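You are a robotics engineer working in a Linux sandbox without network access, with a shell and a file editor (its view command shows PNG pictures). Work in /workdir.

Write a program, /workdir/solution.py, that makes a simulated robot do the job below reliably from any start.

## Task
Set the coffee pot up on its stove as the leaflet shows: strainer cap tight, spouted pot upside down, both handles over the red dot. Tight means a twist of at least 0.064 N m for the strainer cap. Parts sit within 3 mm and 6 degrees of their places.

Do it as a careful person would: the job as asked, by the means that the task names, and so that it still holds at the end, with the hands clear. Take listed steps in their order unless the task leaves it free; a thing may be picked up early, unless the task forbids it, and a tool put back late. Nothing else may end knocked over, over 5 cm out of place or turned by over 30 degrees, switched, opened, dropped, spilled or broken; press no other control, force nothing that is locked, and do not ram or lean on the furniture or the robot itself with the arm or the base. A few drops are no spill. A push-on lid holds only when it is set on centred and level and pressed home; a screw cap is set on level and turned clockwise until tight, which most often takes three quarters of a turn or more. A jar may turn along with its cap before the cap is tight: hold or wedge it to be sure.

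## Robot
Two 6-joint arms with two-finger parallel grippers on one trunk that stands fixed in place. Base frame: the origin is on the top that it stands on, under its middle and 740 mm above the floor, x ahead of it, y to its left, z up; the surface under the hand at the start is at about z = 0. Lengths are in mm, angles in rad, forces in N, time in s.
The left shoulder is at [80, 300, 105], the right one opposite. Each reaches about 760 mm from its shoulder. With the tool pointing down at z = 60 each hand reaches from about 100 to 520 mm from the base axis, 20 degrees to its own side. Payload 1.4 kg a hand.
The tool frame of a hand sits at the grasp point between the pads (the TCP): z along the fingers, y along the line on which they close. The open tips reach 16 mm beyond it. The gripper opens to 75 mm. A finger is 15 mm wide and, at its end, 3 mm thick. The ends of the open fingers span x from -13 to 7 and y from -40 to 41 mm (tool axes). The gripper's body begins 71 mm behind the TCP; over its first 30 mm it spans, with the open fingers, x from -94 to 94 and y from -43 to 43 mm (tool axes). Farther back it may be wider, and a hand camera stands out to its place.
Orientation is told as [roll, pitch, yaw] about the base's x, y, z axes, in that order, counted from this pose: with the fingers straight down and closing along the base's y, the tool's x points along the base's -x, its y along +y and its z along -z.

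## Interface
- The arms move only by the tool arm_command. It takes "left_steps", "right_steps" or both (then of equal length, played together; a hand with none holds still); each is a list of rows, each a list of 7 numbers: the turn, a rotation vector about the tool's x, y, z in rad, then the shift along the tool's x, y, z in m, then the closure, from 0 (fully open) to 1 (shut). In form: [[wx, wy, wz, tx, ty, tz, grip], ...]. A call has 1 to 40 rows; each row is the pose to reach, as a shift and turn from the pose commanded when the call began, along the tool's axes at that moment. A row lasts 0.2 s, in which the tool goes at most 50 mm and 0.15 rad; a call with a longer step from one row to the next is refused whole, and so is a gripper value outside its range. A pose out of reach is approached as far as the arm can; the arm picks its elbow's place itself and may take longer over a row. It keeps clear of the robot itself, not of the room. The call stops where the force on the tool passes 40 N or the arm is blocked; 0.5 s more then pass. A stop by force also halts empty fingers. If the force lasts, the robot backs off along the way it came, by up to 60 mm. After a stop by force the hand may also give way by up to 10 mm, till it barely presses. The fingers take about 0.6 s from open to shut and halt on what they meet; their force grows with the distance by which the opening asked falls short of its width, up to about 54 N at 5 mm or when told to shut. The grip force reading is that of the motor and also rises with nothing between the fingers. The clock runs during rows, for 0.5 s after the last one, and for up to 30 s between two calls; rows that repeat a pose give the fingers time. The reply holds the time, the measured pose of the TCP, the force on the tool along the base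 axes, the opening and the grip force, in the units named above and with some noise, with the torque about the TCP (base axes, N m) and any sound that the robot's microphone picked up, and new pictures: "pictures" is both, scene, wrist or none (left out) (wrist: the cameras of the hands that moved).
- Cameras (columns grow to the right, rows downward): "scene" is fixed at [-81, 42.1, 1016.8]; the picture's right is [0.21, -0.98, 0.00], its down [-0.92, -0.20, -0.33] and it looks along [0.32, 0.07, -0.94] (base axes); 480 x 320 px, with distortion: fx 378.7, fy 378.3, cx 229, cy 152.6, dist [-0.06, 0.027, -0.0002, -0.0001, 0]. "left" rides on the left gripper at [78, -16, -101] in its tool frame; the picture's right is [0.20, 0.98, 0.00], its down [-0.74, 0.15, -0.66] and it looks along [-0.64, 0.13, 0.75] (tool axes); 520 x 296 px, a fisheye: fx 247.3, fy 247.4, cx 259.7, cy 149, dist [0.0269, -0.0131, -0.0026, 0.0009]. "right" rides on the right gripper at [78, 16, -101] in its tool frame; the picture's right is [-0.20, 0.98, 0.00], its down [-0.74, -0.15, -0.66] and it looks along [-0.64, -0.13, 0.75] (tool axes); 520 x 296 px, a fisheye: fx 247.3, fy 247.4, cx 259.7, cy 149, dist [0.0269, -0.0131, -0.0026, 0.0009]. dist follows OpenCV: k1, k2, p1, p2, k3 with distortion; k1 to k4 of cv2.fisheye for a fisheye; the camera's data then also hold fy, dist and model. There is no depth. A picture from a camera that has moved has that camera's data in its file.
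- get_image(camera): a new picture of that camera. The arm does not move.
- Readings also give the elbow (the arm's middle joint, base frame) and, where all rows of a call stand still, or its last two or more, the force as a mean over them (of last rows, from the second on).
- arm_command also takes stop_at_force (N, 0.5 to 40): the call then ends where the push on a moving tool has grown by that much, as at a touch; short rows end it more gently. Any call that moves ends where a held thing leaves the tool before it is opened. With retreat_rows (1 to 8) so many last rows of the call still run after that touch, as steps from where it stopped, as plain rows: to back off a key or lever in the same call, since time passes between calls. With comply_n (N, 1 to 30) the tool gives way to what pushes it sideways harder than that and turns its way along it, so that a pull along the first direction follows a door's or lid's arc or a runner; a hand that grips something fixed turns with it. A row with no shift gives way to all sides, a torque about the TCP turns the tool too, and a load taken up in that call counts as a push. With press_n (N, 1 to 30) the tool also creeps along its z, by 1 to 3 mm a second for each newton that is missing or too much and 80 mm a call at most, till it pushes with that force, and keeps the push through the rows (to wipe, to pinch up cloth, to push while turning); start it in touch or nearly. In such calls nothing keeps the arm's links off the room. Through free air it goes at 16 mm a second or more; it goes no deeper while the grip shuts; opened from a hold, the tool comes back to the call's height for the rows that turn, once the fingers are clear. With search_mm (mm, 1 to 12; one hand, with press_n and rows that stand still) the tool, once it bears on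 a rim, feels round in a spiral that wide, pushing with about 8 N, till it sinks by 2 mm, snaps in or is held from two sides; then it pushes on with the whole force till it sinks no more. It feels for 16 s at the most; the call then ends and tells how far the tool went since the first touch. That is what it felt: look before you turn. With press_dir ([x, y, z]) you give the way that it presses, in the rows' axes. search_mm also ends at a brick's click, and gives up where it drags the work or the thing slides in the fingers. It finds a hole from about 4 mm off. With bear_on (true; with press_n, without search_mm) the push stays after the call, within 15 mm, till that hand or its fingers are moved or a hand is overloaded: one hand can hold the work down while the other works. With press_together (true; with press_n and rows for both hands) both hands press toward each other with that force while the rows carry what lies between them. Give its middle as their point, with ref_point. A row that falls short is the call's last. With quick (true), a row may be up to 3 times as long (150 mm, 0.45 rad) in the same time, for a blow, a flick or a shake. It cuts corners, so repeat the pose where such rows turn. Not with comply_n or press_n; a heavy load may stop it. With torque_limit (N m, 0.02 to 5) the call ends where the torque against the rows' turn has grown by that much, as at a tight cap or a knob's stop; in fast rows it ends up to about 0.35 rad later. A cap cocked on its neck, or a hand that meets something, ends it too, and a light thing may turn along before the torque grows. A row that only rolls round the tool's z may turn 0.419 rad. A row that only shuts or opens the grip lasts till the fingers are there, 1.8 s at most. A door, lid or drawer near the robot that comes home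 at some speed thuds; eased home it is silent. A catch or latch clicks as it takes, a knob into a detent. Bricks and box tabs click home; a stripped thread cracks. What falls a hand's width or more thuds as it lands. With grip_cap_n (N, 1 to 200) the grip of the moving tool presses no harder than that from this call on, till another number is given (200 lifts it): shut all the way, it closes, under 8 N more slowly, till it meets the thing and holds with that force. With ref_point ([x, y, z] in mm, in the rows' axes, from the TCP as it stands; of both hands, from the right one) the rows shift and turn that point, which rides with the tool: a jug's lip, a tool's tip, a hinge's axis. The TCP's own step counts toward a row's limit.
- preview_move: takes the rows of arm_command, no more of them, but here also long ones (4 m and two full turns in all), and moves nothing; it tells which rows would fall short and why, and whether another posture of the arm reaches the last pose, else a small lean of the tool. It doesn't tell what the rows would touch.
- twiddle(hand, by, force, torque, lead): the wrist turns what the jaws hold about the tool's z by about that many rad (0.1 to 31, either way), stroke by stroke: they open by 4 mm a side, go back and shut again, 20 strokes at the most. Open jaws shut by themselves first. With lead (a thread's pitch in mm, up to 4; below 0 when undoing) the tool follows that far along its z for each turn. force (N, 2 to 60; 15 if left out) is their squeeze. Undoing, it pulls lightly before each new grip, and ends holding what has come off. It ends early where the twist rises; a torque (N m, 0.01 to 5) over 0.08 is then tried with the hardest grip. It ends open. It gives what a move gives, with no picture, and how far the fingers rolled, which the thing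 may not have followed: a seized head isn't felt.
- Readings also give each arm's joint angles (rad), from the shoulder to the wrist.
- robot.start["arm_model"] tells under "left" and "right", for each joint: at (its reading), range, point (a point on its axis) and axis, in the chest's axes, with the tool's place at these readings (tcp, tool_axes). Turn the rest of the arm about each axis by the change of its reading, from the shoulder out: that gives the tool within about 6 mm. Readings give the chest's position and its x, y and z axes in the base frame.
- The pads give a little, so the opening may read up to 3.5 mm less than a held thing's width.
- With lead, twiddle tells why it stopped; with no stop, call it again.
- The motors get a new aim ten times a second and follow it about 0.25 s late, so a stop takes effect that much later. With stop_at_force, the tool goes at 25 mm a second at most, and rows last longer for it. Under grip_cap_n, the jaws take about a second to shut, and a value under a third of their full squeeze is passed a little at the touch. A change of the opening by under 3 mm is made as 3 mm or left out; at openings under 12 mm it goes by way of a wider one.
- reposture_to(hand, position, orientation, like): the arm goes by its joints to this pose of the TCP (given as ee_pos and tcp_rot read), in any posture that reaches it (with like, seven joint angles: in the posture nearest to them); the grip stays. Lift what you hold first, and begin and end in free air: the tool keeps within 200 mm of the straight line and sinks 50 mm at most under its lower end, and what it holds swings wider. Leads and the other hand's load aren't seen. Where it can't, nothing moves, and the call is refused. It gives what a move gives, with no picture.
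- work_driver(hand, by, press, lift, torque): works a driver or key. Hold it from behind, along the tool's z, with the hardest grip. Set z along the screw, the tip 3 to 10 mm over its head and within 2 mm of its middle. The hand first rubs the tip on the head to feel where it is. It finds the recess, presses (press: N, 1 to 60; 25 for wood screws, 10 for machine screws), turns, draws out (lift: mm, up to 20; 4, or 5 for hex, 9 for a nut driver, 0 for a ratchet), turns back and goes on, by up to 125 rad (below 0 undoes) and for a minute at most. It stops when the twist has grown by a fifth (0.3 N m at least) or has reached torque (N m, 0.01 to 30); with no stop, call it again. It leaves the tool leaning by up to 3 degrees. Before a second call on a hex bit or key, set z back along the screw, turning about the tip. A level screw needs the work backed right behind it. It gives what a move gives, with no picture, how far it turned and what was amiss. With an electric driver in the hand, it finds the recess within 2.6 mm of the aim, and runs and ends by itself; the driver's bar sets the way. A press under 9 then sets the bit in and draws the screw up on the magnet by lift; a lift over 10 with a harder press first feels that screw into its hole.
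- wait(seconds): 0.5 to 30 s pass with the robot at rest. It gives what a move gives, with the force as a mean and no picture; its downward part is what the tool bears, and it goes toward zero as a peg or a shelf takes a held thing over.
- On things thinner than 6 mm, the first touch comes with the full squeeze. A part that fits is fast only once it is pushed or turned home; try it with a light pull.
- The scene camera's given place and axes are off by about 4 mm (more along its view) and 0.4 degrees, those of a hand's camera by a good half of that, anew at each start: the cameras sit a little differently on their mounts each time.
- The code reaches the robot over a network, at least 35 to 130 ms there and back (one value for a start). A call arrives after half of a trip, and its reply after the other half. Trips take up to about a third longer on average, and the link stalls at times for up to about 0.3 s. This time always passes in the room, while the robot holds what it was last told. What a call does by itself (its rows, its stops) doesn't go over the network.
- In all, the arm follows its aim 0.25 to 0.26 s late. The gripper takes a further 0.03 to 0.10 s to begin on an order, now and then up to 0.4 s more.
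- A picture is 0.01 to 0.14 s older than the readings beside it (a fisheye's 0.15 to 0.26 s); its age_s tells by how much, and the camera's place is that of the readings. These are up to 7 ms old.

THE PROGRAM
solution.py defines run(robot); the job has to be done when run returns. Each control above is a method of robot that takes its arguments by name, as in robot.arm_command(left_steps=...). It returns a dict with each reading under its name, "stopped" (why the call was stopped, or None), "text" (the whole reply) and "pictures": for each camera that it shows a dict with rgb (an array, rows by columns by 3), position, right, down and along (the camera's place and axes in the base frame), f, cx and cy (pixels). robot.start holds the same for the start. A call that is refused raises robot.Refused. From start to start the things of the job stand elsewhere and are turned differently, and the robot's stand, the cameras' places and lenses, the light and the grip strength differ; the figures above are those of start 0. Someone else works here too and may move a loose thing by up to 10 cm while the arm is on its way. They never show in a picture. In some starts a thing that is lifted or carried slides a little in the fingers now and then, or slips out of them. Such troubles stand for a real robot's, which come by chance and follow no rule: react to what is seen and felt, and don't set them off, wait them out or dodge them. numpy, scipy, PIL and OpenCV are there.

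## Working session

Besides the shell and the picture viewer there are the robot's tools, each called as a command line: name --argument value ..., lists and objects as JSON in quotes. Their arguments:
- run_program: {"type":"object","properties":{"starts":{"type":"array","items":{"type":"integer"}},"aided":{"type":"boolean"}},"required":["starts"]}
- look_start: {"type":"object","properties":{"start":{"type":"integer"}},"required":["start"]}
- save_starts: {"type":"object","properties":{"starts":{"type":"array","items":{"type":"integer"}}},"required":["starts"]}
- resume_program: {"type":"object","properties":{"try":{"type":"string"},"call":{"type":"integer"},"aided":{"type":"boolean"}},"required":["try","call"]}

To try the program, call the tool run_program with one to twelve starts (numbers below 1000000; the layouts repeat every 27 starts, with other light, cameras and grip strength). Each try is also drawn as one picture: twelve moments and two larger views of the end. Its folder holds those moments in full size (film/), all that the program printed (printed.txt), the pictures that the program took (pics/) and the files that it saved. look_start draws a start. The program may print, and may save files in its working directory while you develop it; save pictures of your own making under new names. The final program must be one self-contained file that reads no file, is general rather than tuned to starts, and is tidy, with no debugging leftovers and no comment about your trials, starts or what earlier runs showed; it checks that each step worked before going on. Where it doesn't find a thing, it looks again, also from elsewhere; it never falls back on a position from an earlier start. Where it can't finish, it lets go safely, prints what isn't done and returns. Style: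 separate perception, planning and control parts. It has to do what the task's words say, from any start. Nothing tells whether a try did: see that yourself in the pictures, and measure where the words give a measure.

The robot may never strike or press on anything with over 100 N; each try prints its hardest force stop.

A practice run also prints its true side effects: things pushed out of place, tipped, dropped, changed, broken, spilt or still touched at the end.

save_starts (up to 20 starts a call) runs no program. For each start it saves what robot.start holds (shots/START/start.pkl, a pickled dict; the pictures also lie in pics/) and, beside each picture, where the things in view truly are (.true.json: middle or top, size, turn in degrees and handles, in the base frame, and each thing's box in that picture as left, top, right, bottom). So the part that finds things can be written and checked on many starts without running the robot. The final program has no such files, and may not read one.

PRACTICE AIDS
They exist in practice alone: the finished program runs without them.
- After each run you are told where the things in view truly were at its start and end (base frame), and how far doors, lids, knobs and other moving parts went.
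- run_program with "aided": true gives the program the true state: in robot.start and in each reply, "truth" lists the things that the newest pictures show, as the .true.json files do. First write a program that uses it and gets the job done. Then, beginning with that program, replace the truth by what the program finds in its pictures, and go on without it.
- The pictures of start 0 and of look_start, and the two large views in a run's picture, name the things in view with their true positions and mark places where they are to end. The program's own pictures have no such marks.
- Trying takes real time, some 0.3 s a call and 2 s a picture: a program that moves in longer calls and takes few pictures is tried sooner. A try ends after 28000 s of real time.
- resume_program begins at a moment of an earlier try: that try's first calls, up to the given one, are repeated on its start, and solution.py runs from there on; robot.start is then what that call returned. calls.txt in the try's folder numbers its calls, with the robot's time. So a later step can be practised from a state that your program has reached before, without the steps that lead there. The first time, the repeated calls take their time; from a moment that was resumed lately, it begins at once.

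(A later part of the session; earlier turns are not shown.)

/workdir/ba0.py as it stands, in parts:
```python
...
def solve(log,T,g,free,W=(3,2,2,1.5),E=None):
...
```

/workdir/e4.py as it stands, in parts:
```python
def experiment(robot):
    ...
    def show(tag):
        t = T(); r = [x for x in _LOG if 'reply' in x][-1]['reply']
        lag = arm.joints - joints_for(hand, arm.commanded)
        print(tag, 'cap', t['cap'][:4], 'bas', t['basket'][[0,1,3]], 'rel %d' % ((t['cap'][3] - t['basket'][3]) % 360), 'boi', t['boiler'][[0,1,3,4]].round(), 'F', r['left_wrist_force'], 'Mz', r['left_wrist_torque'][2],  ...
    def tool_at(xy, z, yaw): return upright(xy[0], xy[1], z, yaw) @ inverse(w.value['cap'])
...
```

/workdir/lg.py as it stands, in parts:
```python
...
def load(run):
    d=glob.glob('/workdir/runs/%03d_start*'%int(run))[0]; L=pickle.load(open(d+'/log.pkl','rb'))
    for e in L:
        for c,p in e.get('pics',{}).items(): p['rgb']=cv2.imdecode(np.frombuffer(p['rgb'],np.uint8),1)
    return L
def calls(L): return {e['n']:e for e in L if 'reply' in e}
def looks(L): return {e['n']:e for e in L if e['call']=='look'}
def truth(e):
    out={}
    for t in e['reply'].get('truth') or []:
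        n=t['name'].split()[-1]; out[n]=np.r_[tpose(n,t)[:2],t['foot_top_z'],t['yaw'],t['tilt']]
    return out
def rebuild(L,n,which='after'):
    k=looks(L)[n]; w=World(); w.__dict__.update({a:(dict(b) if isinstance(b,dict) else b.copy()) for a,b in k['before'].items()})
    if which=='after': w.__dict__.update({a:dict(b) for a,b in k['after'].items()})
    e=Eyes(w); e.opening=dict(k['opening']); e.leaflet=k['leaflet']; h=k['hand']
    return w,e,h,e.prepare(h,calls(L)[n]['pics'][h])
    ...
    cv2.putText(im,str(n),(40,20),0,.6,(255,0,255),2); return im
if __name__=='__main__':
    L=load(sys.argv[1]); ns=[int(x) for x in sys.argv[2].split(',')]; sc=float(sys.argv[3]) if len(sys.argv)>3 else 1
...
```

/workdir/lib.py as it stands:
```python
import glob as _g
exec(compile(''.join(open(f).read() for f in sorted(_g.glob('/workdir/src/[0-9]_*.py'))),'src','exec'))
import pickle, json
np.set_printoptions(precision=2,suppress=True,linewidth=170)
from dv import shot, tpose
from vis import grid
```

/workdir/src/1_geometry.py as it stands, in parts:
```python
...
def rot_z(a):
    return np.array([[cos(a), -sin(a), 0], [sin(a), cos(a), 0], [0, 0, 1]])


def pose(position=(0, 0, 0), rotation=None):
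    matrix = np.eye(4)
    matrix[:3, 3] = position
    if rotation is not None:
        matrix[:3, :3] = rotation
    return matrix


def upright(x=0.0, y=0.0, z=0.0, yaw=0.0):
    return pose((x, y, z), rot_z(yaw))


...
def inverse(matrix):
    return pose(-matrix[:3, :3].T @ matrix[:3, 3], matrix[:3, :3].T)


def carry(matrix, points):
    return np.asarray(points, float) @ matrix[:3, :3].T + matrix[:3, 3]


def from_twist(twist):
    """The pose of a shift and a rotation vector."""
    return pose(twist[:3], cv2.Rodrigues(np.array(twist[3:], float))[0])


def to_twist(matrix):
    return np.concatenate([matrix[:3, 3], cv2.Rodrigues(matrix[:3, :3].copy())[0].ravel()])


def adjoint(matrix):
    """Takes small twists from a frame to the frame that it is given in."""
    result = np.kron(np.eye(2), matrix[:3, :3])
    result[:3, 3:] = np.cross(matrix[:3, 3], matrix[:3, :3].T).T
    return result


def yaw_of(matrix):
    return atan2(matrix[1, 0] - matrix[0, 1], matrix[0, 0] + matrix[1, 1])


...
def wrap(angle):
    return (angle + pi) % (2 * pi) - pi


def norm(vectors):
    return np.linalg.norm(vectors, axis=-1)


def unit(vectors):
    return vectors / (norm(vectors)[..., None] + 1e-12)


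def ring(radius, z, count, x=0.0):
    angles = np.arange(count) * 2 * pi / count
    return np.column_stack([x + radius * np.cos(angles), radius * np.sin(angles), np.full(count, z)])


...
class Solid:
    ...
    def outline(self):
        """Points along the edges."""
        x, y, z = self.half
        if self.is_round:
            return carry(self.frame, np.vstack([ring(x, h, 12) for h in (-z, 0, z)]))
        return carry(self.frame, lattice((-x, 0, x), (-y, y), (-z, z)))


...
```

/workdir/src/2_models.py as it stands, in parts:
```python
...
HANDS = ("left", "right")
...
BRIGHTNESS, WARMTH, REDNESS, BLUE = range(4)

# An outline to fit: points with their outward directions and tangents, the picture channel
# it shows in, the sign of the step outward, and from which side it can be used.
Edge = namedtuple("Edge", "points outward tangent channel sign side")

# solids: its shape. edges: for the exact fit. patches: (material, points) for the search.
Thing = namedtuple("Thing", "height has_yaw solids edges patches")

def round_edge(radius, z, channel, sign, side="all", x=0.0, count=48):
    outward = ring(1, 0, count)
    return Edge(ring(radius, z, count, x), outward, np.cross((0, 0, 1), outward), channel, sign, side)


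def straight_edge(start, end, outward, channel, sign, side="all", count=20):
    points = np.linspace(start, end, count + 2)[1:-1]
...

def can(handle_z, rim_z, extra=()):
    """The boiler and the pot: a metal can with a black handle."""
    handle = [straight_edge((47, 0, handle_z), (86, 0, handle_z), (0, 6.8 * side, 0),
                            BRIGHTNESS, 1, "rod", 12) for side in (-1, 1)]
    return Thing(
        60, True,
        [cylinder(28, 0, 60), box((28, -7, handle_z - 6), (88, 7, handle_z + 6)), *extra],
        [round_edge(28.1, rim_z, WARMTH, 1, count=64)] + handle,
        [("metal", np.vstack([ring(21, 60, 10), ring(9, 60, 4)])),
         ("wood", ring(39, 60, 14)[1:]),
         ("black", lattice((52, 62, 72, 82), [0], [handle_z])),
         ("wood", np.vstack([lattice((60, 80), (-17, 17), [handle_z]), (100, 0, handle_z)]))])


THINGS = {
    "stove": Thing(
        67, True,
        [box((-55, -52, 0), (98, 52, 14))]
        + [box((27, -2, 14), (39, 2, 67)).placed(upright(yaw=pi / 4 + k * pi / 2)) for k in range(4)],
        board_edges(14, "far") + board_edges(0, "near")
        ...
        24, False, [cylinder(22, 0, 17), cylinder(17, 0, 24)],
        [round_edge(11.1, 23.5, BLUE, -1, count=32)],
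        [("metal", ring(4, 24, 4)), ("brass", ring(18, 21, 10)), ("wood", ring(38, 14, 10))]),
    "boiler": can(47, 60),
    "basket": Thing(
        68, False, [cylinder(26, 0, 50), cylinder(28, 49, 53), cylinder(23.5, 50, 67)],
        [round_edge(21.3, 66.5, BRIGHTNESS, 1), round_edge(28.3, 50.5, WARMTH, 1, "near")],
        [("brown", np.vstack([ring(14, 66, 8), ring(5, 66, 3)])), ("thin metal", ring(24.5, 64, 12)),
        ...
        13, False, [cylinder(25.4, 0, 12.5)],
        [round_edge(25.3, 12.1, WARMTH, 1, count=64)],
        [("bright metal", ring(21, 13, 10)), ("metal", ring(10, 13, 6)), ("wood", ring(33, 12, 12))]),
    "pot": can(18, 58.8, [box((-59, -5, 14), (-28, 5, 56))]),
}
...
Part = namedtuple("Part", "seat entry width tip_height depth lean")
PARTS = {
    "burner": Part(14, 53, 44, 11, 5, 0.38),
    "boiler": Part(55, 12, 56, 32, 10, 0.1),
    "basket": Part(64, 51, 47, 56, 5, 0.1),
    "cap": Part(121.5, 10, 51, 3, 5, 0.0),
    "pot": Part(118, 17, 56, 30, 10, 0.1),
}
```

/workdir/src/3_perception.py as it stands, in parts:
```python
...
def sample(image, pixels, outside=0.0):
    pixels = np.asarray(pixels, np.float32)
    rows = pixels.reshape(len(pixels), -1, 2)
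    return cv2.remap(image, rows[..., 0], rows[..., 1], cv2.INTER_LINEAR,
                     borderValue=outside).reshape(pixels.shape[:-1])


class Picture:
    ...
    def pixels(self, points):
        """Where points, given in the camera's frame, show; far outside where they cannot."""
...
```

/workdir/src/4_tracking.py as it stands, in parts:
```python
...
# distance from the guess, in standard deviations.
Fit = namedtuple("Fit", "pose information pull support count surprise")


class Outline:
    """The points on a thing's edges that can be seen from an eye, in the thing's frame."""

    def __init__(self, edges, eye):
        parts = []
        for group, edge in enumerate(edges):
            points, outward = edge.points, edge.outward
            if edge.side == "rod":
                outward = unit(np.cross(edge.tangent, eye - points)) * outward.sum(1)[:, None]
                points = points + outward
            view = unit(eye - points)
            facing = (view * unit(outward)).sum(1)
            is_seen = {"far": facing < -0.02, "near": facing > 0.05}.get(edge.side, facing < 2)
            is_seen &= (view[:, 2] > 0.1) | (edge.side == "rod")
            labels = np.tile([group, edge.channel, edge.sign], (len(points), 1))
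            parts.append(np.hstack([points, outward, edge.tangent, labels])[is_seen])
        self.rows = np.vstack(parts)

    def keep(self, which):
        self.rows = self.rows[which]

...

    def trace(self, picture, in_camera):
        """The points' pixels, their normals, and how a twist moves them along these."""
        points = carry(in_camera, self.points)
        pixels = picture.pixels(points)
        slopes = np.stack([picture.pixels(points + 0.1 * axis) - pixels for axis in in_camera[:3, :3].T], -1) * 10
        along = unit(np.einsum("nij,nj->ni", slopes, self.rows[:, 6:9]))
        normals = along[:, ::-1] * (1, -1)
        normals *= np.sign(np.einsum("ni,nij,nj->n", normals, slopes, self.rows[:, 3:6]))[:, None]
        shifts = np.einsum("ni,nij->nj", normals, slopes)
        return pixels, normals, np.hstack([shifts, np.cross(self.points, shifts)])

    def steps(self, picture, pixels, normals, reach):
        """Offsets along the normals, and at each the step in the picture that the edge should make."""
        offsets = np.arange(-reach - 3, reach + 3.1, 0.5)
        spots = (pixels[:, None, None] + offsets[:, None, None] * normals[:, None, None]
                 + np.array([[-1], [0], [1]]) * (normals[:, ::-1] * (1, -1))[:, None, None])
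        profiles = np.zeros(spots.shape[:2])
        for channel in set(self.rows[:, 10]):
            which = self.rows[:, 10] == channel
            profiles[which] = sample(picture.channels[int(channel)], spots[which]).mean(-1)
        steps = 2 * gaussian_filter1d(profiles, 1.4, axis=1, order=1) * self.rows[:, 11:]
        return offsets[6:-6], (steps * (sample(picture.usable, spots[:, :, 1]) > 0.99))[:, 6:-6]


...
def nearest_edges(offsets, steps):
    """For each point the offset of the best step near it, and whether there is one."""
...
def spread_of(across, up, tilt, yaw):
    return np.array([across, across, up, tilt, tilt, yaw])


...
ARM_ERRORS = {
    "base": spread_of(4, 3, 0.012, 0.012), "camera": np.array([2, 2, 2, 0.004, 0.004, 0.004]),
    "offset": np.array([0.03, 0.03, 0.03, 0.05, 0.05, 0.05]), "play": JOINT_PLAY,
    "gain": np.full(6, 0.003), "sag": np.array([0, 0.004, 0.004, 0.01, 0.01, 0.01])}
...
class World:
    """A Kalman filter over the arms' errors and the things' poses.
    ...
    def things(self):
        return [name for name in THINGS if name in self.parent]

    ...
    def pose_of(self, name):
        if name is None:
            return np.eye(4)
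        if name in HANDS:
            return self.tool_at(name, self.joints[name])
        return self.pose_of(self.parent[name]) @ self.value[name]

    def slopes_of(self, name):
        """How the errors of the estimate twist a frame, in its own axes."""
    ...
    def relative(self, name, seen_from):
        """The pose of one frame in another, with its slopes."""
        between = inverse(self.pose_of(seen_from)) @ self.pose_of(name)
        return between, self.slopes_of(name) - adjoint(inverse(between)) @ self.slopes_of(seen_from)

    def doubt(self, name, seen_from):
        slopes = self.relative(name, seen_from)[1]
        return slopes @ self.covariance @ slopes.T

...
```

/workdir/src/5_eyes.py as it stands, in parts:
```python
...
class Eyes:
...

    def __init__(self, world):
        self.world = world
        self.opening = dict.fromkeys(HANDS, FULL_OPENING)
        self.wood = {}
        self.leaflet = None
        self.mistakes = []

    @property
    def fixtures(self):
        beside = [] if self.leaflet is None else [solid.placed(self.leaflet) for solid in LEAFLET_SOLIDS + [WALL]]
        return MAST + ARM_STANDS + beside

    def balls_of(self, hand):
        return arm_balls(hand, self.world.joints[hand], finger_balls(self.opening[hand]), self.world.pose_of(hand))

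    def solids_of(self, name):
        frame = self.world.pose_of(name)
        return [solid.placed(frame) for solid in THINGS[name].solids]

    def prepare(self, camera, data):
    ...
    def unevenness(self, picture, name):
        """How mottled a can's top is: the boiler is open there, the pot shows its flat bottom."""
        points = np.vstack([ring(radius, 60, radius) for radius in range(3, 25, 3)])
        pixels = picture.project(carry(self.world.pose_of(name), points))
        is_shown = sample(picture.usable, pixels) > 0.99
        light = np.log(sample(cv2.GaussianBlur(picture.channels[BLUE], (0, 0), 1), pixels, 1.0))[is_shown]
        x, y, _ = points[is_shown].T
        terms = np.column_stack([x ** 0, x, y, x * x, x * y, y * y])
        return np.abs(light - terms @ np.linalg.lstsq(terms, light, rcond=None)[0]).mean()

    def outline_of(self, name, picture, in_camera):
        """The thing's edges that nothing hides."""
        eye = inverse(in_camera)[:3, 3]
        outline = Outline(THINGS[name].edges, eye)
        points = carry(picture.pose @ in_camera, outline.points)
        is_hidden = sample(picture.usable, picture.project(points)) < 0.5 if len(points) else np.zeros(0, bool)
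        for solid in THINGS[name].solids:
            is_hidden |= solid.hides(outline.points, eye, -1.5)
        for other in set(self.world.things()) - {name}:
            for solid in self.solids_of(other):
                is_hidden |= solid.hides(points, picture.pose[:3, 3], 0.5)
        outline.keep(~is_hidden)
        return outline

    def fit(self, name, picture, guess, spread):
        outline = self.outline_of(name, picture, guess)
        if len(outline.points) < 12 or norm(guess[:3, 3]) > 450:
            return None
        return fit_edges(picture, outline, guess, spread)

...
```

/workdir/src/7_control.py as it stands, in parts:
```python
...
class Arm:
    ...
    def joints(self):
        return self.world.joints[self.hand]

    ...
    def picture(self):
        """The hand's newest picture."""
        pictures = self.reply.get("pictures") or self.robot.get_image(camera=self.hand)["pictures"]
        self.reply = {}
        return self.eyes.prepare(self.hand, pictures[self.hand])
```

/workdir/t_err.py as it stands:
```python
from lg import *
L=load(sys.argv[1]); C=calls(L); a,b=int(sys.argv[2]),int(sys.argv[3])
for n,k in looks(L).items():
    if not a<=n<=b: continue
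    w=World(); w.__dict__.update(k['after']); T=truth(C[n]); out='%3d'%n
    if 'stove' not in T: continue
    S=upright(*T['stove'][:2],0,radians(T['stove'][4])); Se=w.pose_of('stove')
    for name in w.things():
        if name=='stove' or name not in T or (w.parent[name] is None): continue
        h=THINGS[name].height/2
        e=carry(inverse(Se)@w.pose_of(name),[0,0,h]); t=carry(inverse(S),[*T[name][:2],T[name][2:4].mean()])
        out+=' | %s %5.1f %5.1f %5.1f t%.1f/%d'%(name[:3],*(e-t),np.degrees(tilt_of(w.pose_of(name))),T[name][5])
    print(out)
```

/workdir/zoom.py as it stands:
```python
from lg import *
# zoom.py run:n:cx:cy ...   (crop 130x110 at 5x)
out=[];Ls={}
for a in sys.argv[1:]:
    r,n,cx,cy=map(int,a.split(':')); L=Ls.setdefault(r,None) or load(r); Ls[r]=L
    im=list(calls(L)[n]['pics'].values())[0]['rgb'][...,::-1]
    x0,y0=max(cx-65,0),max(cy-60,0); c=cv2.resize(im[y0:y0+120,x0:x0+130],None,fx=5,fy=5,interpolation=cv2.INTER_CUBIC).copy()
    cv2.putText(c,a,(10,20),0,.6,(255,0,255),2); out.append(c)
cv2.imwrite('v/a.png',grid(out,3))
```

```bash
cd /workdir
python3 t_err.py 10 25 110; cat dv.py | head -30; cat plot.py
```

```text
 25 | bur  -1.3  -2.7   0.1 t0.4/0
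 26 | bur  -2.2  -3.2   0.7 t0.6/1
 27 | bur  -0.2  -0.6  -0.6 t0.8/2
 28 | bur   0.2   0.1  -0.7 t0.7/1
 29 | bur   0.1  -0.5  -0.8 t0.4/1
 30 | bur   1.3  -0.3  -0.5 t0.0/1
 31 | bur   0.2  -0.4  -0.5 t0.2/1
 32 | bur   0.7  -0.7  -0.6 t0.3/1
 33 | bur   0.4  -0.6  -0.9 t0.3/1
 34 | bur   0.7  -0.6  -0.6 t0.2/1
 35 | bur   1.0  -0.6  -1.3 t0.3/1
 38 | bur  -0.3  -0.5  -1.1 t0.8/0
 41 | bur  -0.3  -0.5  -1.1 t0.8/0
 42 | bur  -0.7  -0.3  -0.5 t0.8/0
 43 | bur  -0.7  -0.3  -0.5 t0.8/0
 46 | bur  -0.7  -0.3  -0.5 t0.8/0 | boi  -1.2  -1.9  -0.4 t0.4/0
 47 | bur  -0.7  -0.3  -0.5 t0.8/0 | boi  -1.0  -1.6  -1.2 t0.3/1
 48 | bur  -0.7  -0.3  -0.5 t0.8/0 | boi   0.0  -0.9  -1.3 t0.5/1
 49 | bur  -0.7  -0.3  -0.5 t0.8/0 | boi   0.4  -1.1  -1.0 t0.4/0
 50 | bur  -0.7  -0.3  -0.5 t0.8/0 | boi   0.1  -0.9  -1.9 t0.4/0
 51 | bur  -0.7  -0.3  -0.5 t0.8/0 | boi  -0.3  -0.6  -1.9 t0.2/1
 52 | bur  -0.7  -0.3  -0.5 t0.8/0 | boi  -0.3  -0.8  -1.7 t0.3/1
 53 | bur  -0.7  -0.3  -0.5 t0.8/0 | boi  -0.8  -0.9  -1.5 t0.1/1
 56 | bur  -0.7  -0.3  -0.5 t0.8/0 | boi  -0.7   0.0  -1.2 t0.5/0
 57 | bur  -0.7  -0.3  -0.5 t0.8/0 | boi  -0.7  -0.0  -1.2 t0.5/0
 58 | bur  -0.7  -0.3  -0.5 t0.8/0 | boi  -0.8  -0.0  -1.2 t0.5/0
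 59 | bur  -0.7  -0.3  -0.5 t0.8/0 | boi  -0.8  -0.0  -1.1 t0.4/0
 62 | bur  -0.7  -0.3  -0.5 t0.8/0 | boi  -0.8  -0.0  -1.1 t0.4/0 | bas   1.0  -0.6   0.3 t0.5/0
 63 | bur  -0.7  -0.3  -0.5 t0.8/0 | boi  -0.8  -0.0  -1.1 t0.4/0 | bas   1.9  -0.6   0.3 t0.6/0
 64 | bur  -0.7  -0.3  -0.5 t0.8/0 | boi  -0.8  -0.1  -1.2 t0.4/0 | bas  -1.3  -1.8   0.8 t0.3/1
 65 | bur  -0.7  -0.3  -0.5 t0.8/0 | boi  -0.7  -0.0  -0.9 t0.3/0 | bas  -0.7  -2.2   0.5 t0.2/1
 66 | bur  -0.7  -0.3  -0.5 t0.8/0 | boi  -0.5   0.1  -0.7 t0.2/0 | bas  -0.6  -1.5   0.8 t0.2/1
 67 | bur  -0.7  -0.3  -0.5 t0.8/0 | boi  -0.4   0.2  -0.5 t0.2/0 | bas  -0.8  -1.4   0.1 t0.2/1
 68 | bur  -0.7  -0.3  -0.5 t0.8/0 | boi  -0.4  -0.3  -0.4 t0.2/1 | bas  -0.3  -1.8   0.6 t0.2/1
 69 | bur  -0.7  -0.3  -0.5 t0.8/0 | boi  -0.4  -0.2  -0.3 t0.3/1 | bas  -2.0  -1.4   1.1 t0.3/1
 70 | bur  -0.7  -0.3  -0.5 t0.8/0 | boi  -0.4  -0.2  -0.3 t0.3/2 | bas  -3.2  -2.4   1.9 t0.5/1
 71 | bur  -0.7  -0.3  -0.5 t0.8/0 | boi  -0.3  -0.2  -0.2 t0.4/0 | bas  -2.1  -2.3   1.2 t0.6/0
 72 | bur  -0.7  -0.3  -0.5 t0.8/0 | boi  -0.4  -0.2  -0.3 t0.4/0 | bas  -1.4  -1.1   0.7 t0.4/0
 75 | bur  -0.7  -0.3  -0.5 t0.8/0 | boi  -0.3  -0.1  -0.1 t0.3/0 | bas  -0.3  -0.8   0.8 t1.2/0
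 76 | bur  -0.7  -0.3  -0.5 t0.8/0 | boi  -0.3  -0.1  -0.1 t0.3/0 | bas  -0.3  -0.8   0.9 t1.2/0
 77 | bur  -0.7  -0.3  -0.5 t0.8/0 | boi  -0.3  -0.1  -0.0 t0.3/0 | bas  -0.2  -0.8   1.0 t1.2/0
 78 | bur  -0.7  -0.3  -0.5 t0.8/0 | boi  -0.3  -0.1   0.1 t0.3/0 | bas  -0.2  -0.8   1.1 t1.2/0
 81 | bur  -0.7  -0.3  -0.5 t0.8/0 | boi  -0.3  -0.1   0.1 t0.3/0 | bas  -0.2  -0.8   1.1 t1.2/0 | cap   1.6   4.1  -0.2 t0.8/0
 82 | bur  -0.7  -0.3  -0.5 t0.8/0 | boi  -0.3  -0.1   0.1 t0.3/0 | bas  -0.2  -0.8   1.1 t1.2/0 | cap   0.8   3.0   0.0 t0.5/1
 83 | bur  -0.7  -0.3  -0.5 t0.8/0 | boi  -0.3  -0.0   0.1 t0.2/0 | bas  -0.0  -0.5   1.5 t1.1/0 | cap   2.1  -1.0  -0.4 t0.5/1
 84 | bur  -0.7  -0.3  -0.5 t0.8/0 | boi  -0.3   0.0   0.2 t0.2/0 | bas  -0.1  -0.4   1.5 t1.1/0 | cap   2.4  -0.8  -0.8 t0.1/1
 85 | bur  -0.7  -0.3  -0.5 t0.8/0 | boi  -0.3   0.0   0.1 t0.2/0 | bas  -0.1  -0.3   1.5 t1.1/0 | cap   1.8  -0.1  -1.1 t0.1/2
 86 | bur  -0.7  -0.3  -0.5 t0.8/0 | boi  -0.3   0.0   0.1 t0.2/0 | bas  -0.2  -0.3   1.5 t1.1/0 | cap   2.0  -0.4  -0.9 t0.0/2
 87 | bur  -0.7  -0.3  -0.5 t0.8/0 | boi  -0.3   0.0   0.1 t0.2/0 | bas  -0.2  -0.2   1.5 t1.0/0 | cap   1.7  -0.2  -1.7 t0.8/1
 88 | bur  -0.7  -0.3  -0.5 t0.8/0 | boi  -0.3   0.0   0.1 t0.2/0 | bas  -0.2  -0.2   1.5 t1.0/0 | cap   1.5  -1.2  -1.8 t1.7/0
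 91 | bur  -0.7  -0.3  -0.5 t0.8/0 | boi   0.1   2.5   0.1 t0.2/0 | bas   0.2   2.8   1.5 t1.0/0 | cap 174.4 -178.0 132.2 t1.6/180
 92 | bur  -0.7  -0.3  -0.5 t0.8/0 | boi  -0.0   2.5   0.1 t0.1/0 | bas   0.1   2.8   1.5 t1.0/0 | cap 174.4 -178.0 132.1 t1.6/180
 93 | bur  -0.7  -0.3  -0.5 t0.8/0 | boi  -0.0   2.5   0.1 t0.1/0 | bas   0.1   2.7   1.5 t1.0/0 | cap 174.4 -178.0 132.2 t1.6/180
 94 | bur  -0.7  -0.3  -0.5 t0.8/0 | boi  -0.0   2.5   0.1 t0.1/0 | bas   0.1   2.8   1.5 t1.0/0 | cap 174.5 -178.0 132.2 t1.6/180
 97 | bur  -0.7  -0.3  -0.5 t0.8/0 | boi  -0.0   2.5   0.1 t0.1/0 | bas   0.1   2.8   1.5 t1.0/0 | cap 174.5 -178.0 132.2 t1.6/180 | pot  -1.6  -2.0  -0.0 t0.9/0
 98 | bur  -0.7  -0.3  -0.5 t0.8/0 | boi  -0.0   2.5   0.1 t0.1/0 | bas   0.1   2.8   1.5 t1.0/0 | cap 174.5 -178.0 132.2 t1.6/180 | pot  -1.5  -1.4   0.4 t0.7/1
100 | bur  -0.7  -0.3  -0.5 t0.8/0 | boi  -0.0   2.5   0.1 t0.1/0 | bas   0.1   2.8   1.5 t1.0/0 | cap 174.5 -178.0 132.2 t1.6/180 | pot   0.2  -0.3  -0.3 t0.4/1
101 | bur  -0.7  -0.3  -0.5 t0.8/0 | boi  -0.0   2.5   0.1 t0.1/0 | bas   0.1   2.8   1.5 t1.0/0 | cap 174.5 -178.0 132.2 t1.6/180 | pot   0.5  -1.1   0.2 t0.4/1
102 | bur  -0.7  -0.3  -0.5 t0.8/0 | boi  -0.0   2.5   0.1 t0.1/0 | bas   0.1   2.8   1.5 t1.0/0 | cap 174.5 -178.0 132.2 t1.6/180 | pot  -0.1  -0.6  -0.3 t0.4/2
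103 | bur  -0.7  -0.3  -0.5 t0.8/0 | boi  -0.0   2.5   0.1 t0.1/0 | bas   0.1   2.8   1.4 t1.0/0 | cap 174.5 -178.0 132.2 t1.6/180 | pot  -0.5   0.0  -0.8 t0.2/2
104 | bur  -0.7  -0.3  -0.5 t0.8/0 | boi  -0.0   2.5   0.1 t0.1/0 | bas   0.1   2.8   1.4 t1.0/0 | cap 174.5 -178.0 132.2 t1.6/180 | pot  -1.2  -0.2  -1.3 t0.0/1
105 | bur  -0.7  -0.3  -0.5 t0.8/0 | boi  -0.1   2.5   0.1 t0.1/0 | bas   0.1   2.8   1.4 t1.0/0 | cap 174.4 -178.0 132.2 t1.6/180 | pot  -0.6  -0.7  -1.3 t0.2/1
106 | bur  -0.7  -0.3  -0.5 t0.8/0 | boi   0.9   2.3  -0.4 t0.1/1 | bas   1.0   2.6   0.9 t1.0/1 | cap 174.4 -178.0 132.2 t1.6/180 | pot  -1.2  -0.3  -1.4 t0.9/1
109 | bur  -0.7  -0.3  -0.5 t0.8/0 | boi  -0.1   2.5   0.1 t0.1/0 | bas  -0.1   1.8   1.4 t1.0/0 | cap 174.4 -178.0 132.2 t1.6/180 | pot  -1.2  -0.2   0.4 t1.6/0
from vis import *
import json
def shot(i):
    s=pickle.load(open(f'shots/{i}/start.pkl','rb')); T={}
    for c in ['scene','left','right']:
        for t in json.load(open(f'shots/{i}/pics/000_{c}.true.json'))['things']: T[t['name'].split()[-1]]=t
    return s,{n:tpose(n,t) for n,t in T.items()}
def tpose(n,t):
    a=np.radians(t['yaw']); o={'boiler':-30,'pot':-14.5,'stove':-21.5}.get(n,0)
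    return np.array([t['centre'][0]+o*np.cos(a),t['centre'][1]+o*np.sin(a),a])
import numpy as np, cv2
COL=[(200,60,0),(0,120,255),(0,160,0),(0,0,200),(160,0,160),(0,0,0),(160,160,0)]
def plot(series,title='',size=(600,300),lines=True):
    im=np.full((size[1],size[0],3),255,np.uint8); X=np.concatenate([s[0] for s in series]); Y=np.concatenate([s[1] for s in series])
    x0,x1,y0,y1=np.nanmin(X),np.nanmax(X)+1e-9,np.nanmin(Y),np.nanmax(Y)+1e-9
    f=lambda x,y:(int(45+(x-x0)/(x1-x0)*(size[0]-55)),int(size[1]-22-(y-y0)/(y1-y0)*(size[1]-40)))
    def ticks(a,b):
        s=10**np.floor(np.log10((b-a)/4)); s*=[k for k in (1,2,5,10) if (b-a)/(s*k)<9][0]; return np.arange(np.ceil(a/s)*s,b,s)
    for t in ticks(x0,x1): cv2.line(im,f(t,y0),f(t,y1),(225,)*3); cv2.putText(im,'%.4g'%round(t,6),(f(t,y0)[0]-10,size[1]-6),0,.38,0)
    for t in ticks(y0,y1): cv2.line(im,f(x0,t),f(x1,t),(225,)*3); cv2.putText(im,'%.4g'%round(t,6),(2,f(x0,t)[1]+4),0,.38,0)
    for k,s in enumerate(series):
        P=[f(x,y) for x,y in zip(s[0],s[1]) if np.isfinite(y)]
        if lines and len(s)<3 and P: cv2.polylines(im,[np.array(P)],False,COL[k%7],1,cv2.LINE_AA)
        for p in P: cv2.circle(im,p,2,COL[k%7],-1)
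    cv2.putText(im,title,(50,13),0,.45,0); return im
```

```bash
cd /workdir && sed -i 's/x0,y0=max(cx-65,0),max(cy-60,0); c=cv2.resize(im\[y0:y0+120,x0:x0+130\],None,fx=5,fy=5/x0,y0=max(cx-80,0),max(cy-100,0); c=cv2.resize(im[y0:y0+220,x0:x0+160],None,fx=3,fy=3/; s/grid(out,3)/grid(out,4)/' zoom.py && python3 zoom.py 10:27:258:110 10:35:258:110 10:48:258:100 10:53:258:100 10:64:258:100 10:67:258:100 10:100:258:100 10:103:258:100
```

```text
(no output)
```

View /workdir/v/a.png

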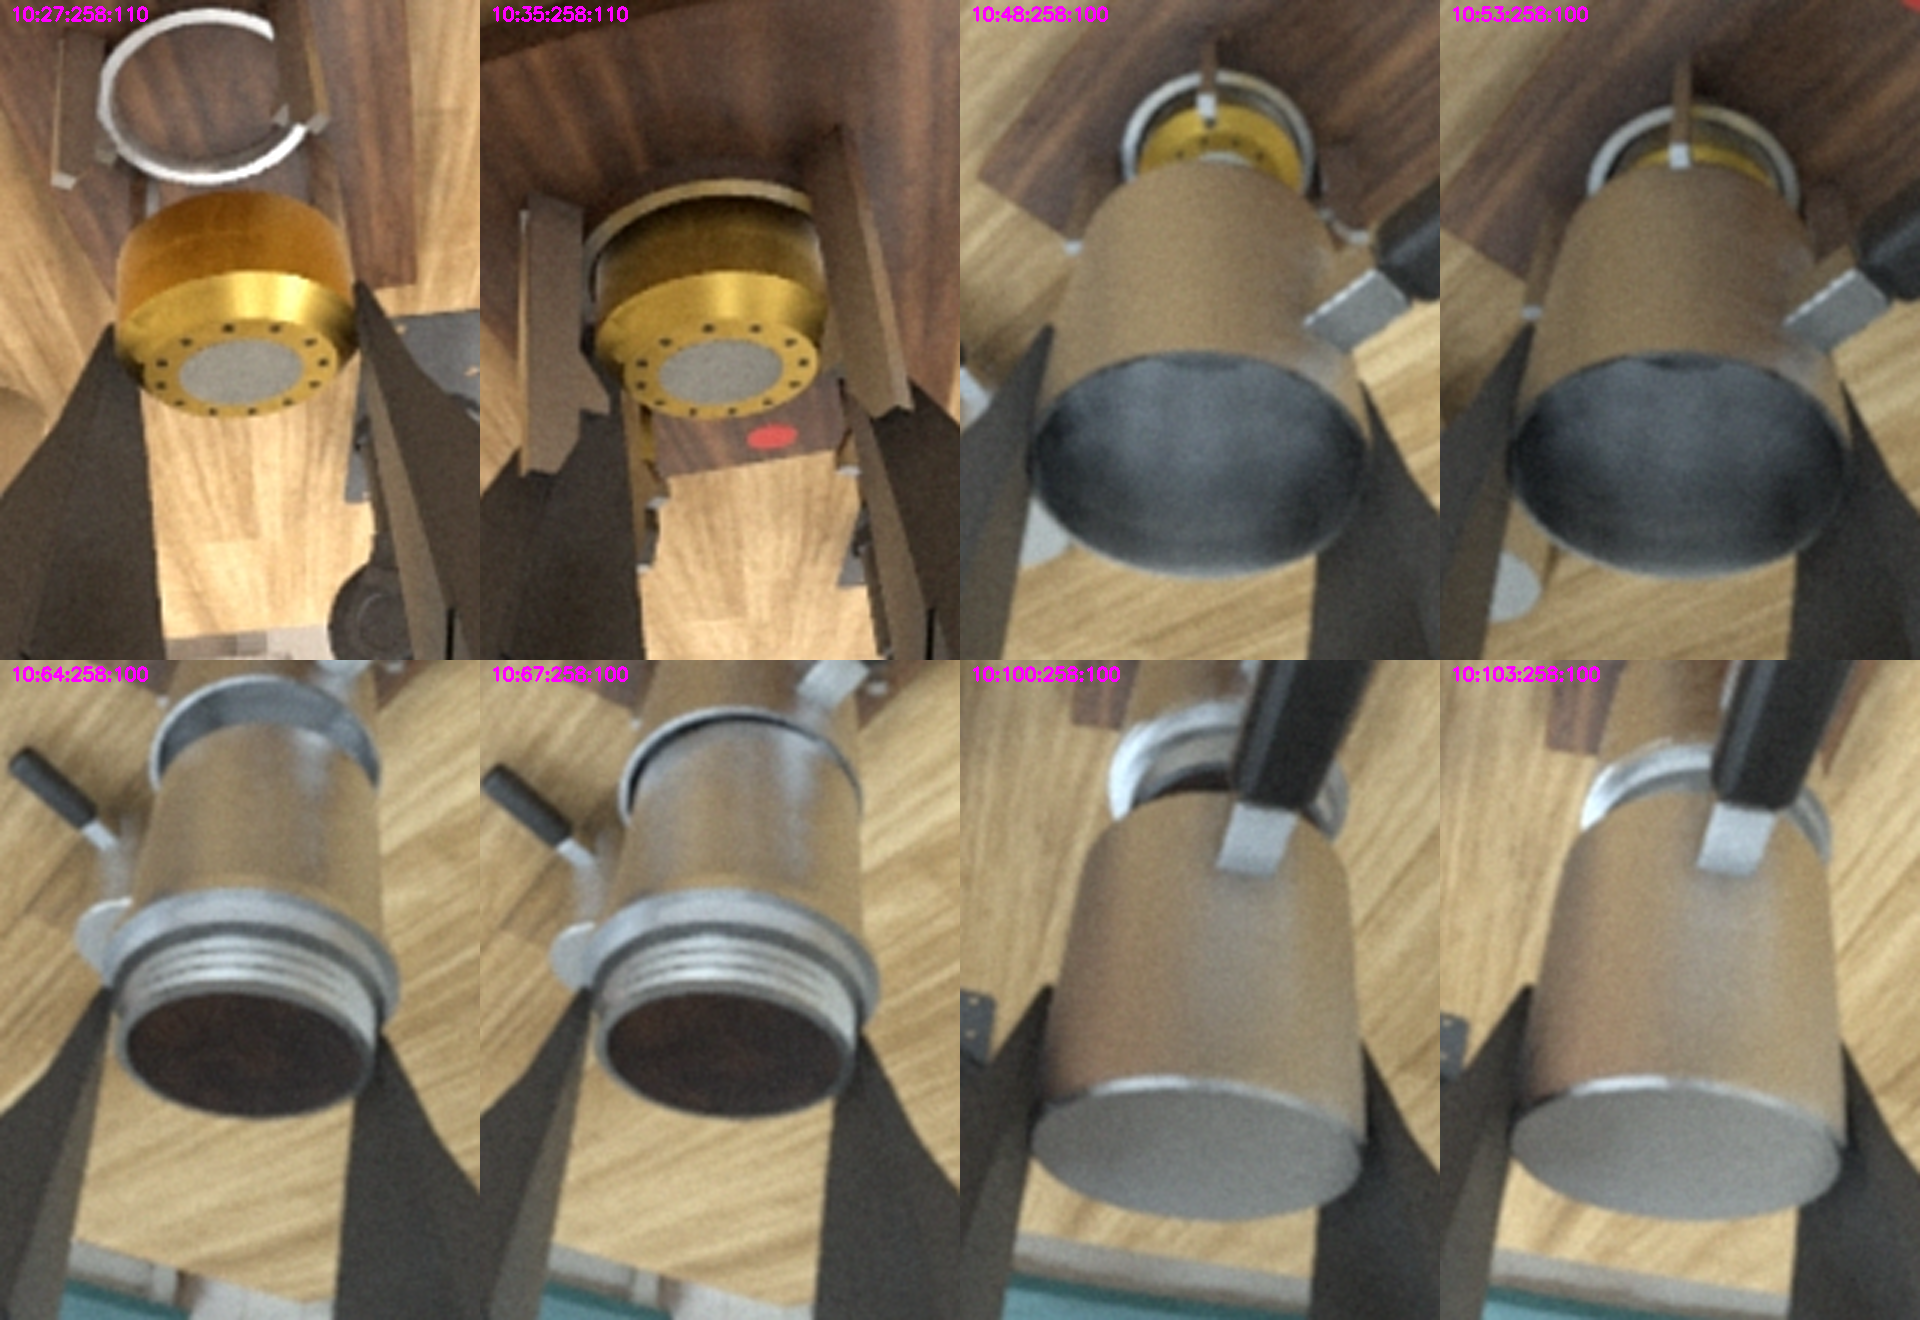

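```bash
cd /workdir && python3 - <<'E'
import re
p='src/2_models.py'; s=open(p).read()
s=s.replace('''# An outline to fit: points with their outward directions and tangents, the picture channel
# it shows in, the sign of the step outward, and from which side it can be used.
Edge = namedtuple("Edge", "points outward tangent channel sign side")
''','''# An outline to fit: points with their outward directions and tangents, the picture channel
# it shows in, the sign of the step outward (0 for a dark line), from which side it can be used,
# and how far it seems shifted toward the eye, as the edge of a rounded, mirroring rim does.
Edge = namedtuple("Edge", "points outward tangent channel sign side drift")
''')
s=s.replace('''def round_edge(radius, z, channel, sign, side="all", x=0.0, count=48):
    outward = ring(1, 0, count)
    return Edge(ring(radius, z, count, x), outward, np.cross((0, 0, 1), outward), channel, sign, side)''',
'''def round_edge(radius, z, channel, sign, side="all", drift=0.0, x=0.0, count=48):
    outward = ring(1, 0, count)
    return Edge(ring(radius, z, count, x), outward, np.cross((0, 0, 1), outward), channel, sign, side, drift)''')
s=s.replace("                channel, sign, side)\n\n\ndef board","                channel, sign, side, 0.0)\n\n\ndef board")
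s=s.replace('''def can(handle_z, rim_z, extra=()):''','''def can(handle_z, rims, extra=()):''')
s=s.replace('''[round_edge(28.1, rim_z, WARMTH, 1, count=64)] + handle,''','''rims + handle,''')
s=s.replace('''"boiler": can(47, 60),''','''"boiler": can(47, [round_edge(28.1, 60, WARMTH, 1, count=64)]),''')
s=s.replace('''can(18, 58.8, [box''','''can(18, [round_edge(28.1, 58.8, WARMTH, 1, count=64), round_edge(28, 0, WARMTH, -1, "foot")],
               [box''')
s=s.replace('''[round_edge(21.3, 66.5, BRIGHTNESS, 1), round_edge(28.3, 50.5, WARMTH, 1, "near")],''',
'''[round_edge(21.3, 66.5, BRIGHTNESS, 1), round_edge(28.3, 50.5, WARMTH, 1, "near"),
         round_edge(24.6, 56.5, BRIGHTNESS, 0, "near"), round_edge(26, 0.5, WARMTH, -1, "foot")],''')
s=s.replace('''[round_edge(25.3, 12.1, WARMTH, 1, count=64)],''','''[round_edge(25.3, 12.1, WARMTH, 1, count=64), round_edge(25.4, 0, WARMTH, -1, "foot"),
         round_edge(4, 12.7, BRIGHTNESS, 0, "close", count=12), round_edge(12.3, 12.7, BRIGHTNESS, 0, "close", count=32)],''')
s=s.replace('''[round_edge(11.1, 23.5, BLUE, -1, count=32)],''','''[round_edge(11.1, 23.5, BLUE, -1, count=32), round_edge(22, 0, WARMTH, -1, "foot")],''')
s=s.replace('''"burner": Part(14, 53,''','''"burner": Part(16, 51,''').replace('''Part(55, 12,''','''Part(56, 11,''').replace('''Part(64, 51,''','''Part(66, 50,''').replace('''Part(121.5, 10,''','''Part(130.2, 4,''').replace('''Part(118, 17,''','''Part(119, 18,''')
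open(p,'w').write(s)

p='src/4_tracking.py'; s=open(p).read()
a=s.index('    def __init__(self, edges, eye):'); b=s.index('    def keep(self')
s=s[:a]+'''    def __init__(self, edges, eye, is_on_table):
        parts = []
        for group, edge in enumerate(edges):
            points, outward = edge.points, edge.outward
            if edge.side == "rod":
                outward = unit(np.cross(edge.tangent, eye - points)) * outward.sum(1)[:, None]
                points = points + outward
            view = unit(eye - points)
            facing = (view * unit(outward)).sum(1)
            is_seen = {"far": facing < -0.02, "near": facing > 0.05, "foot": (facing > 0.05) & (not is_on_table),
                       "close": norm(eye - points) < 170}.get(edge.side, facing < 2)
            is_seen &= (view[:, 2] > 0.1) | (edge.side == "rod")
            labels = np.tile([group, edge.channel, edge.sign, edge.side in FAINT], (len(points), 1))
            points = points + edge.drift * facing[:, None] * outward
            parts.append(np.hstack([points, outward, edge.tangent, labels])[is_seen])
        self.rows = np.vstack(parts)

'''+s[b:]
s=s.replace('''        steps = 2 * gaussian_filter1d(profiles, 1.4, axis=1, order=1) * self.rows[:, 11:]
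''','''        signs = self.rows[:, 11:12]
        steps = np.where(signs == 0, 6 * gaussian_filter1d(profiles, 1.8, axis=1, order=2),
                         2 * signs * gaussian_filter1d(profiles, 1.4, axis=1, order=1))
''')
s=s.replace('''    is_shown = sample(picture.usable, pixels) > 0.99
    support''','''    is_shown = (sample(picture.usable, pixels) > 0.99) & ~outline.is_faint
    support''')
s=s.replace('''    def trace(self, picture''','''    @property
    def is_faint(self):
        return self.rows[:, 12] > 0

    def trace(self, picture''')
s=s.replace('''Fit = namedtuple("Fit", "pose information pull support count surprise")
''','''Fit = namedtuple("Fit", "pose information pull support count surprise")

# These edges show only against some backgrounds or from close by, so they count for no support.
FAINT = ("foot", "close")
''')
open(p,'w').write(s)
p='src/5_eyes.py'; s=open(p).read()
s=s.replace("Outline(THINGS[name].edges, eye)","Outline(THINGS[name].edges, eye, self.world.parent[name] is None)")
s=s.replace("if len(outline.points) < 12 or","if (~outline.is_faint).sum() < 12 or")
open(p,'w').write(s)
E
cat > ba.py <<'E'
"""batch adjustment of arm model + edge geometry against truth. python3 ba.py run ..."""
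from lg import *
import scipy.sparse as sp, scipy.sparse.linalg as spl, copy, os
def collect(run):
    L=load(run); C=calls(L); obs=[]
    for n,k in looks(L).items():
        if n not in C or 'pics' not in C[n]: continue
        T=truth(C[n]); w,e,h,p=rebuild(L,n); cam=(h,'camera'); things={}
        r=C[n]['reply']
        for name in w.things():
            if name not in T or T[name][5]>8: continue
            est=w.pose_of(name)
            if norm(est[:2,3]-T[name][:2])>25 or abs(est[2,3]-T[name][2])>5: continue
            if w.parent[name] in HANDS and w.parent[name]!=h: continue
            g=w.relative(name,cam)[0]
            if norm(carry(g,[0,0,THINGS[name].height]))>290: continue
            f=e.fit(name,p,g,w.doubt(name,cam)+np.diag(spread_of(.7,.7,.004,.005)**2))
            if f is None or f.support<.65 or f.surprise>20: continue
            o=e.outline_of(name,p,f.pose); px,nr,sl=o.trace(p,f.pose); m,ok=nearest_edges(*o.steps(p,px,nr,3))
            ok&=np.abs(m)<2.5
            eye=inverse(f.pose)[:3,3]; facing=(unit(eye-o.points)*unit(o.rows[:,3:6])).sum(1)
            things[name]=dict(rows=o.rows[ok],px=(px+m[:,None]*nr)[ok],nr=nr[ok],facing=facing[ok],parent=w.parent[name],est=est,local=w.value[name],fit=f.pose,T=T[name])
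        pic=copy.copy(p); pic.balanced=pic.channels=pic.usable=None
        obs.append(dict(run=run,n=n,hand=h,q=w.joints[h],pic=pic,things=things,arm={kk:v for kk,v in w.value.items() if kk[0] in HANDS},T=T,where=C[n]['where'],F=r.get(h+'_wrist_force')))
    return obs
KINDS=['base','camera','offset','gain','sag']
class BA:
    def __init__(s,obs,geom_prior=(.5,1.,1.,.15)):
        s.obs=obs; s.idx={}; s.val={}; s.prior={}; s.N=0; s.w=World()
        for o in obs:
            h=o['hand']
            for k in KINDS: s.add((o['run'],h,k),o['arm'][h,k].copy(),ARM_ERRORS[k],s.w.value[h,k].copy())
            s.add((o['run'],o['n'],'play'),np.zeros(6),ARM_ERRORS['play'],np.zeros(6))
        seg={}
        for o in obs:
            for name,t in o['things'].items():
                T=t['T']; held=t['parent'] in HANDS
                yaw=radians(T[4]) if THINGS[name].has_yaw else yaw_of(t['est'])
                H=(T[3]-T[2]); t['true']=np.array([T[0],T[1],(T[2]+T[3])/2,yaw]); 
                if held:
                    # new segment when in contact
                    contact='stove' in o['T'] and norm(T[:2]-o['T']['stove'][:2])<12 and T[2]<PARTS[name].seat+PARTS[name].entry+1 or T[2]<3
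                    key=(o['run'],name,'held',o['n'] if contact else seg.setdefault((o['run'],name),o['n']))
                    if contact: seg.pop((o['run'],name),None)
                    s.add(key,t['local'].copy(),np.array([9,9,9,.1,.1,.1 if THINGS[name].has_yaw else .001]),t['local'].copy())
                else:
                    key=(o['run'],name,tuple(T[[0,1,2,5]].round(0)),T[4] if THINGS[name].has_yaw else 0)
                    P=upright(T[0],T[1],T[2] if T[2]<1 or T[5]<1 else (T[2]+T[3]-THINGS[name].height)/2,yaw)
                    on=T[2]<1
                    s.add(key,P,np.array([.35,.35,.03 if on else .25,*[.0005 if on else .003+.012*T[5]]*2,.005 if THINGS[name].has_yaw else .0001]),P.copy())
                t['key']=key
                # re-express the model points for round things: keep azimuth
                if not held and not THINGS[name].has_yaw:
                    R=rot_z(wrap(yaw_of(t['est'])-yaw_of(s.val[key])))
                    t['rows']=t['rows'].copy()
                    for c in (0,3,6): t['rows'][:,c:c+3]=t['rows'][:,c:c+3]@R.T
        for name,th in THINGS.items():
            for g,e in enumerate(th.edges): s.add((name,g),np.zeros(4),np.array(geom_prior)*(1,1,e.side in('all','close'),1)+1e-4,np.zeros(4))
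    def add(s,key,v,sd,mean):
        if key not in s.idx: s.idx[key]=np.arange(s.N,s.N+len(sd)); s.N+=len(sd); s.val[key]=v; s.prior[key]=(mean,np.array(sd,float))
    def setup(s,o):
        w=s.w; h=o['hand']; w.joints[h]=o['q']; M={}
        for k in KINDS: w.value[h,k]=s.val[o['run'],h,k]; M[h,k]=(o['run'],h,k)
        w.value[h,'play']=s.val[o['run'],o['n'],'play']; M[h,'play']=(o['run'],o['n'],'play')
        return M
    def step(s,tol,use_truth=True):
        H=np.zeros((s.N,s.N)); b=np.zeros(s.N); w=s.w; s.res=[]; s.tres=[]
        for key,(mean,sd) in s.prior.items():
            v=s.val[key]; d=to_twist(inverse(mean)@v) if v.ndim==2 else v-mean; i=s.idx[key]; H[i,i]+=1/sd**2; b[i]-=d/sd**2
        for o in s.obs:
            M=s.setup(o); h=o['hand']
            for name,t in o['things'].items():
                held=t['parent'] in HANDS; w.parent[name]=h if held else None; w.value[name]=s.val[t['key']]; MM={**M,name:t['key']}
                cols=np.concatenate([s.idx[k] for k in MM.values()]); sel=np.concatenate([np.arange(len(w.covariance))[w.slot[k]] for k in MM])
                g,S=w.relative(name,(h,'camera')); S=S[:,sel]
                rows=t['rows']; grp=rows[:,9].astype(int); G=np.array([s.val[name,k] for k in grp]).reshape(-1,4); out=unit(rows[:,3:6])
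                P=rows[:,:3]+out*(G[:,0]+G[:,2]*t['facing'])[:,None]+np.outer(G[:,1],[0,0,1])
                pc=carry(g,P); px=o['pic'].pixels(pc); sl=np.stack([o['pic'].pixels(pc+.1*a)-px for a in g[:3,:3].T],-1)*10
                sh=np.einsum('ni,nij->nj',t['nr'],sl); r=((t['px']-px)*t['nr']).sum(1)-G[:,3]
                ug=np.unique(grp); E=(grp[:,None]==ug).astype(float); so=(sh*out).sum(1)
                Jg=(E[:,:,None]*np.c_[so,sh[:,2],so*t['facing'],np.ones(len(r))][:,None]).reshape(len(r),-1)
                J=np.hstack([np.hstack([sh,np.cross(P,sh)])@S,Jg]); c=np.concatenate([cols]+[s.idx[name,k] for k in ug])
                W=1/(1+(r/tol)**2)/.5**2; B=np.hstack([.1*E,.07*t['nr']])
                A=np.c_[J,r]; AW=A.T*W; Nn=AW@A; X=AW@B; Nn-=X@np.linalg.solve((B.T*W)@B+np.eye(B.shape[1]),X.T)
                H[np.ix_(c,c)]+=Nn[:-1,:-1]; b[c]+=Nn[:-1,-1]; s.res.append((o,name,grp,r,t['facing']))
                if held:
                    mid=pose((0,0,THINGS[name].height/2)); P=w.pose_of(name)@mid; Sx=(P[:3,:3]@(adjoint(inverse(mid))@w.slopes_of(name))[:3])[:,sel]
                    d=t['true'][:3]-P[:3,3]; s.tres.append((o['run'],o['n'],name,d))
                    if use_truth: H[np.ix_(cols,cols)]+=Sx.T@Sx/.4**2; b[cols]+=Sx.T@d/.4**2
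        d=np.sqrt(np.diag(H)); s.H=H; x=spl.spsolve(sp.csc_matrix(H/d/d[:,None]),b/d)/d
        for key,i in s.idx.items(): v=s.val[key]; s.val[key]=v@from_twist(x[i]) if v.ndim==2 else v+x[i]
        r=np.concatenate([x[3] for x in s.res]); return np.median(np.abs(r))
    def report(s):
        for name,th in THINGS.items():
            for g,e in enumerate(th.edges):
                r=np.concatenate([[]]+[x[3][x[2]==g] for x in s.res if x[1]==name])
                if len(r):
                    rad=hypot(*(e.points[0]-e.points.mean(0))[:2]); v=s.val[name,g]
                    print('%-7s %2d %-5s n%5d mad %.2f  r %.2f z %.2f drift %.2f px %.2f'%(name,g,e.side,len(r),np.median(abs(r)),rad+v[0],e.points[0,2]+v[1],e.drift+v[2],v[3]),v)
        pl=np.array([v for k,v in s.val.items() if k[-1]=='play']); print('play sd mrad',pl.std(0)*1000)
        for k,v in s.val.items():
            if k[-1] in KINDS: print(k,(to_twist(inverse(s.prior[k][0])@v)*[1,1,1,1e3,1e3,1e3] if v.ndim==2 else v*1000).round(1))
        for name in PARTS:
            d=np.array([t[3] for t in s.tres if t[2]==name])
            if len(d): print('held',name,len(d),d.mean(0),d.std(0))
def get(runs,fresh=False):
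    out=[]
    for r in runs:
        f='v/obs%d.pkl'%r
        if fresh or not os.path.exists(f): pickle.dump(collect(r),open(f,'wb'))
        out+=pickle.load(open(f,'rb'))
    return out
if __name__=='__main__':
    B=BA(get([int(a) for a in sys.argv[1:] if a!='f'],'f' in sys.argv))
    for tol in (30,10,3,1,.5,.4,.4): print(B.step(tol).round(3),end=' ')
    print(); B.report()
E
sed -i 's/^exec(compile/__name__="lib"\nexec(compile/' lib.py; time python3 ba.py 10 f
```

```text
Traceback (most recent call last):
  File "/workdir/ba.py", line 114, in <module>
    B=BA(get([int(a) for a in sys.argv[1:] if a!='f'],'f' in sys.argv))
         ~~~^^^^^^^^^^^^^^^^^^^^^^^^^^^^^^^^^^^^^^^^^^^^^^^^^^^^^^^^^^
  File "/workdir/ba.py", line 110, in get
    if fresh or not os.path.exists(f): pickle.dump(collect(r),open(f,'wb'))
                                                   ~~~~~~~^^^
  File "/workdir/ba.py", line 19, in collect
    o=e.outline_of(name,p,f.pose); px,nr,sl=o.trace(p,f.pose); m,ok=nearest_edges(*o.steps(p,px,nr,3))
                                                                                   ~~~~~~~^^^^^^^^^^^
  File "src", line 604, in steps
  File "src", line 398, in sample
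ValueError: cannot reshape array of size 0 into shape (0,newaxis,2)

real	0m3.589s
user	0m6.344s
sys	0m0.237s
```

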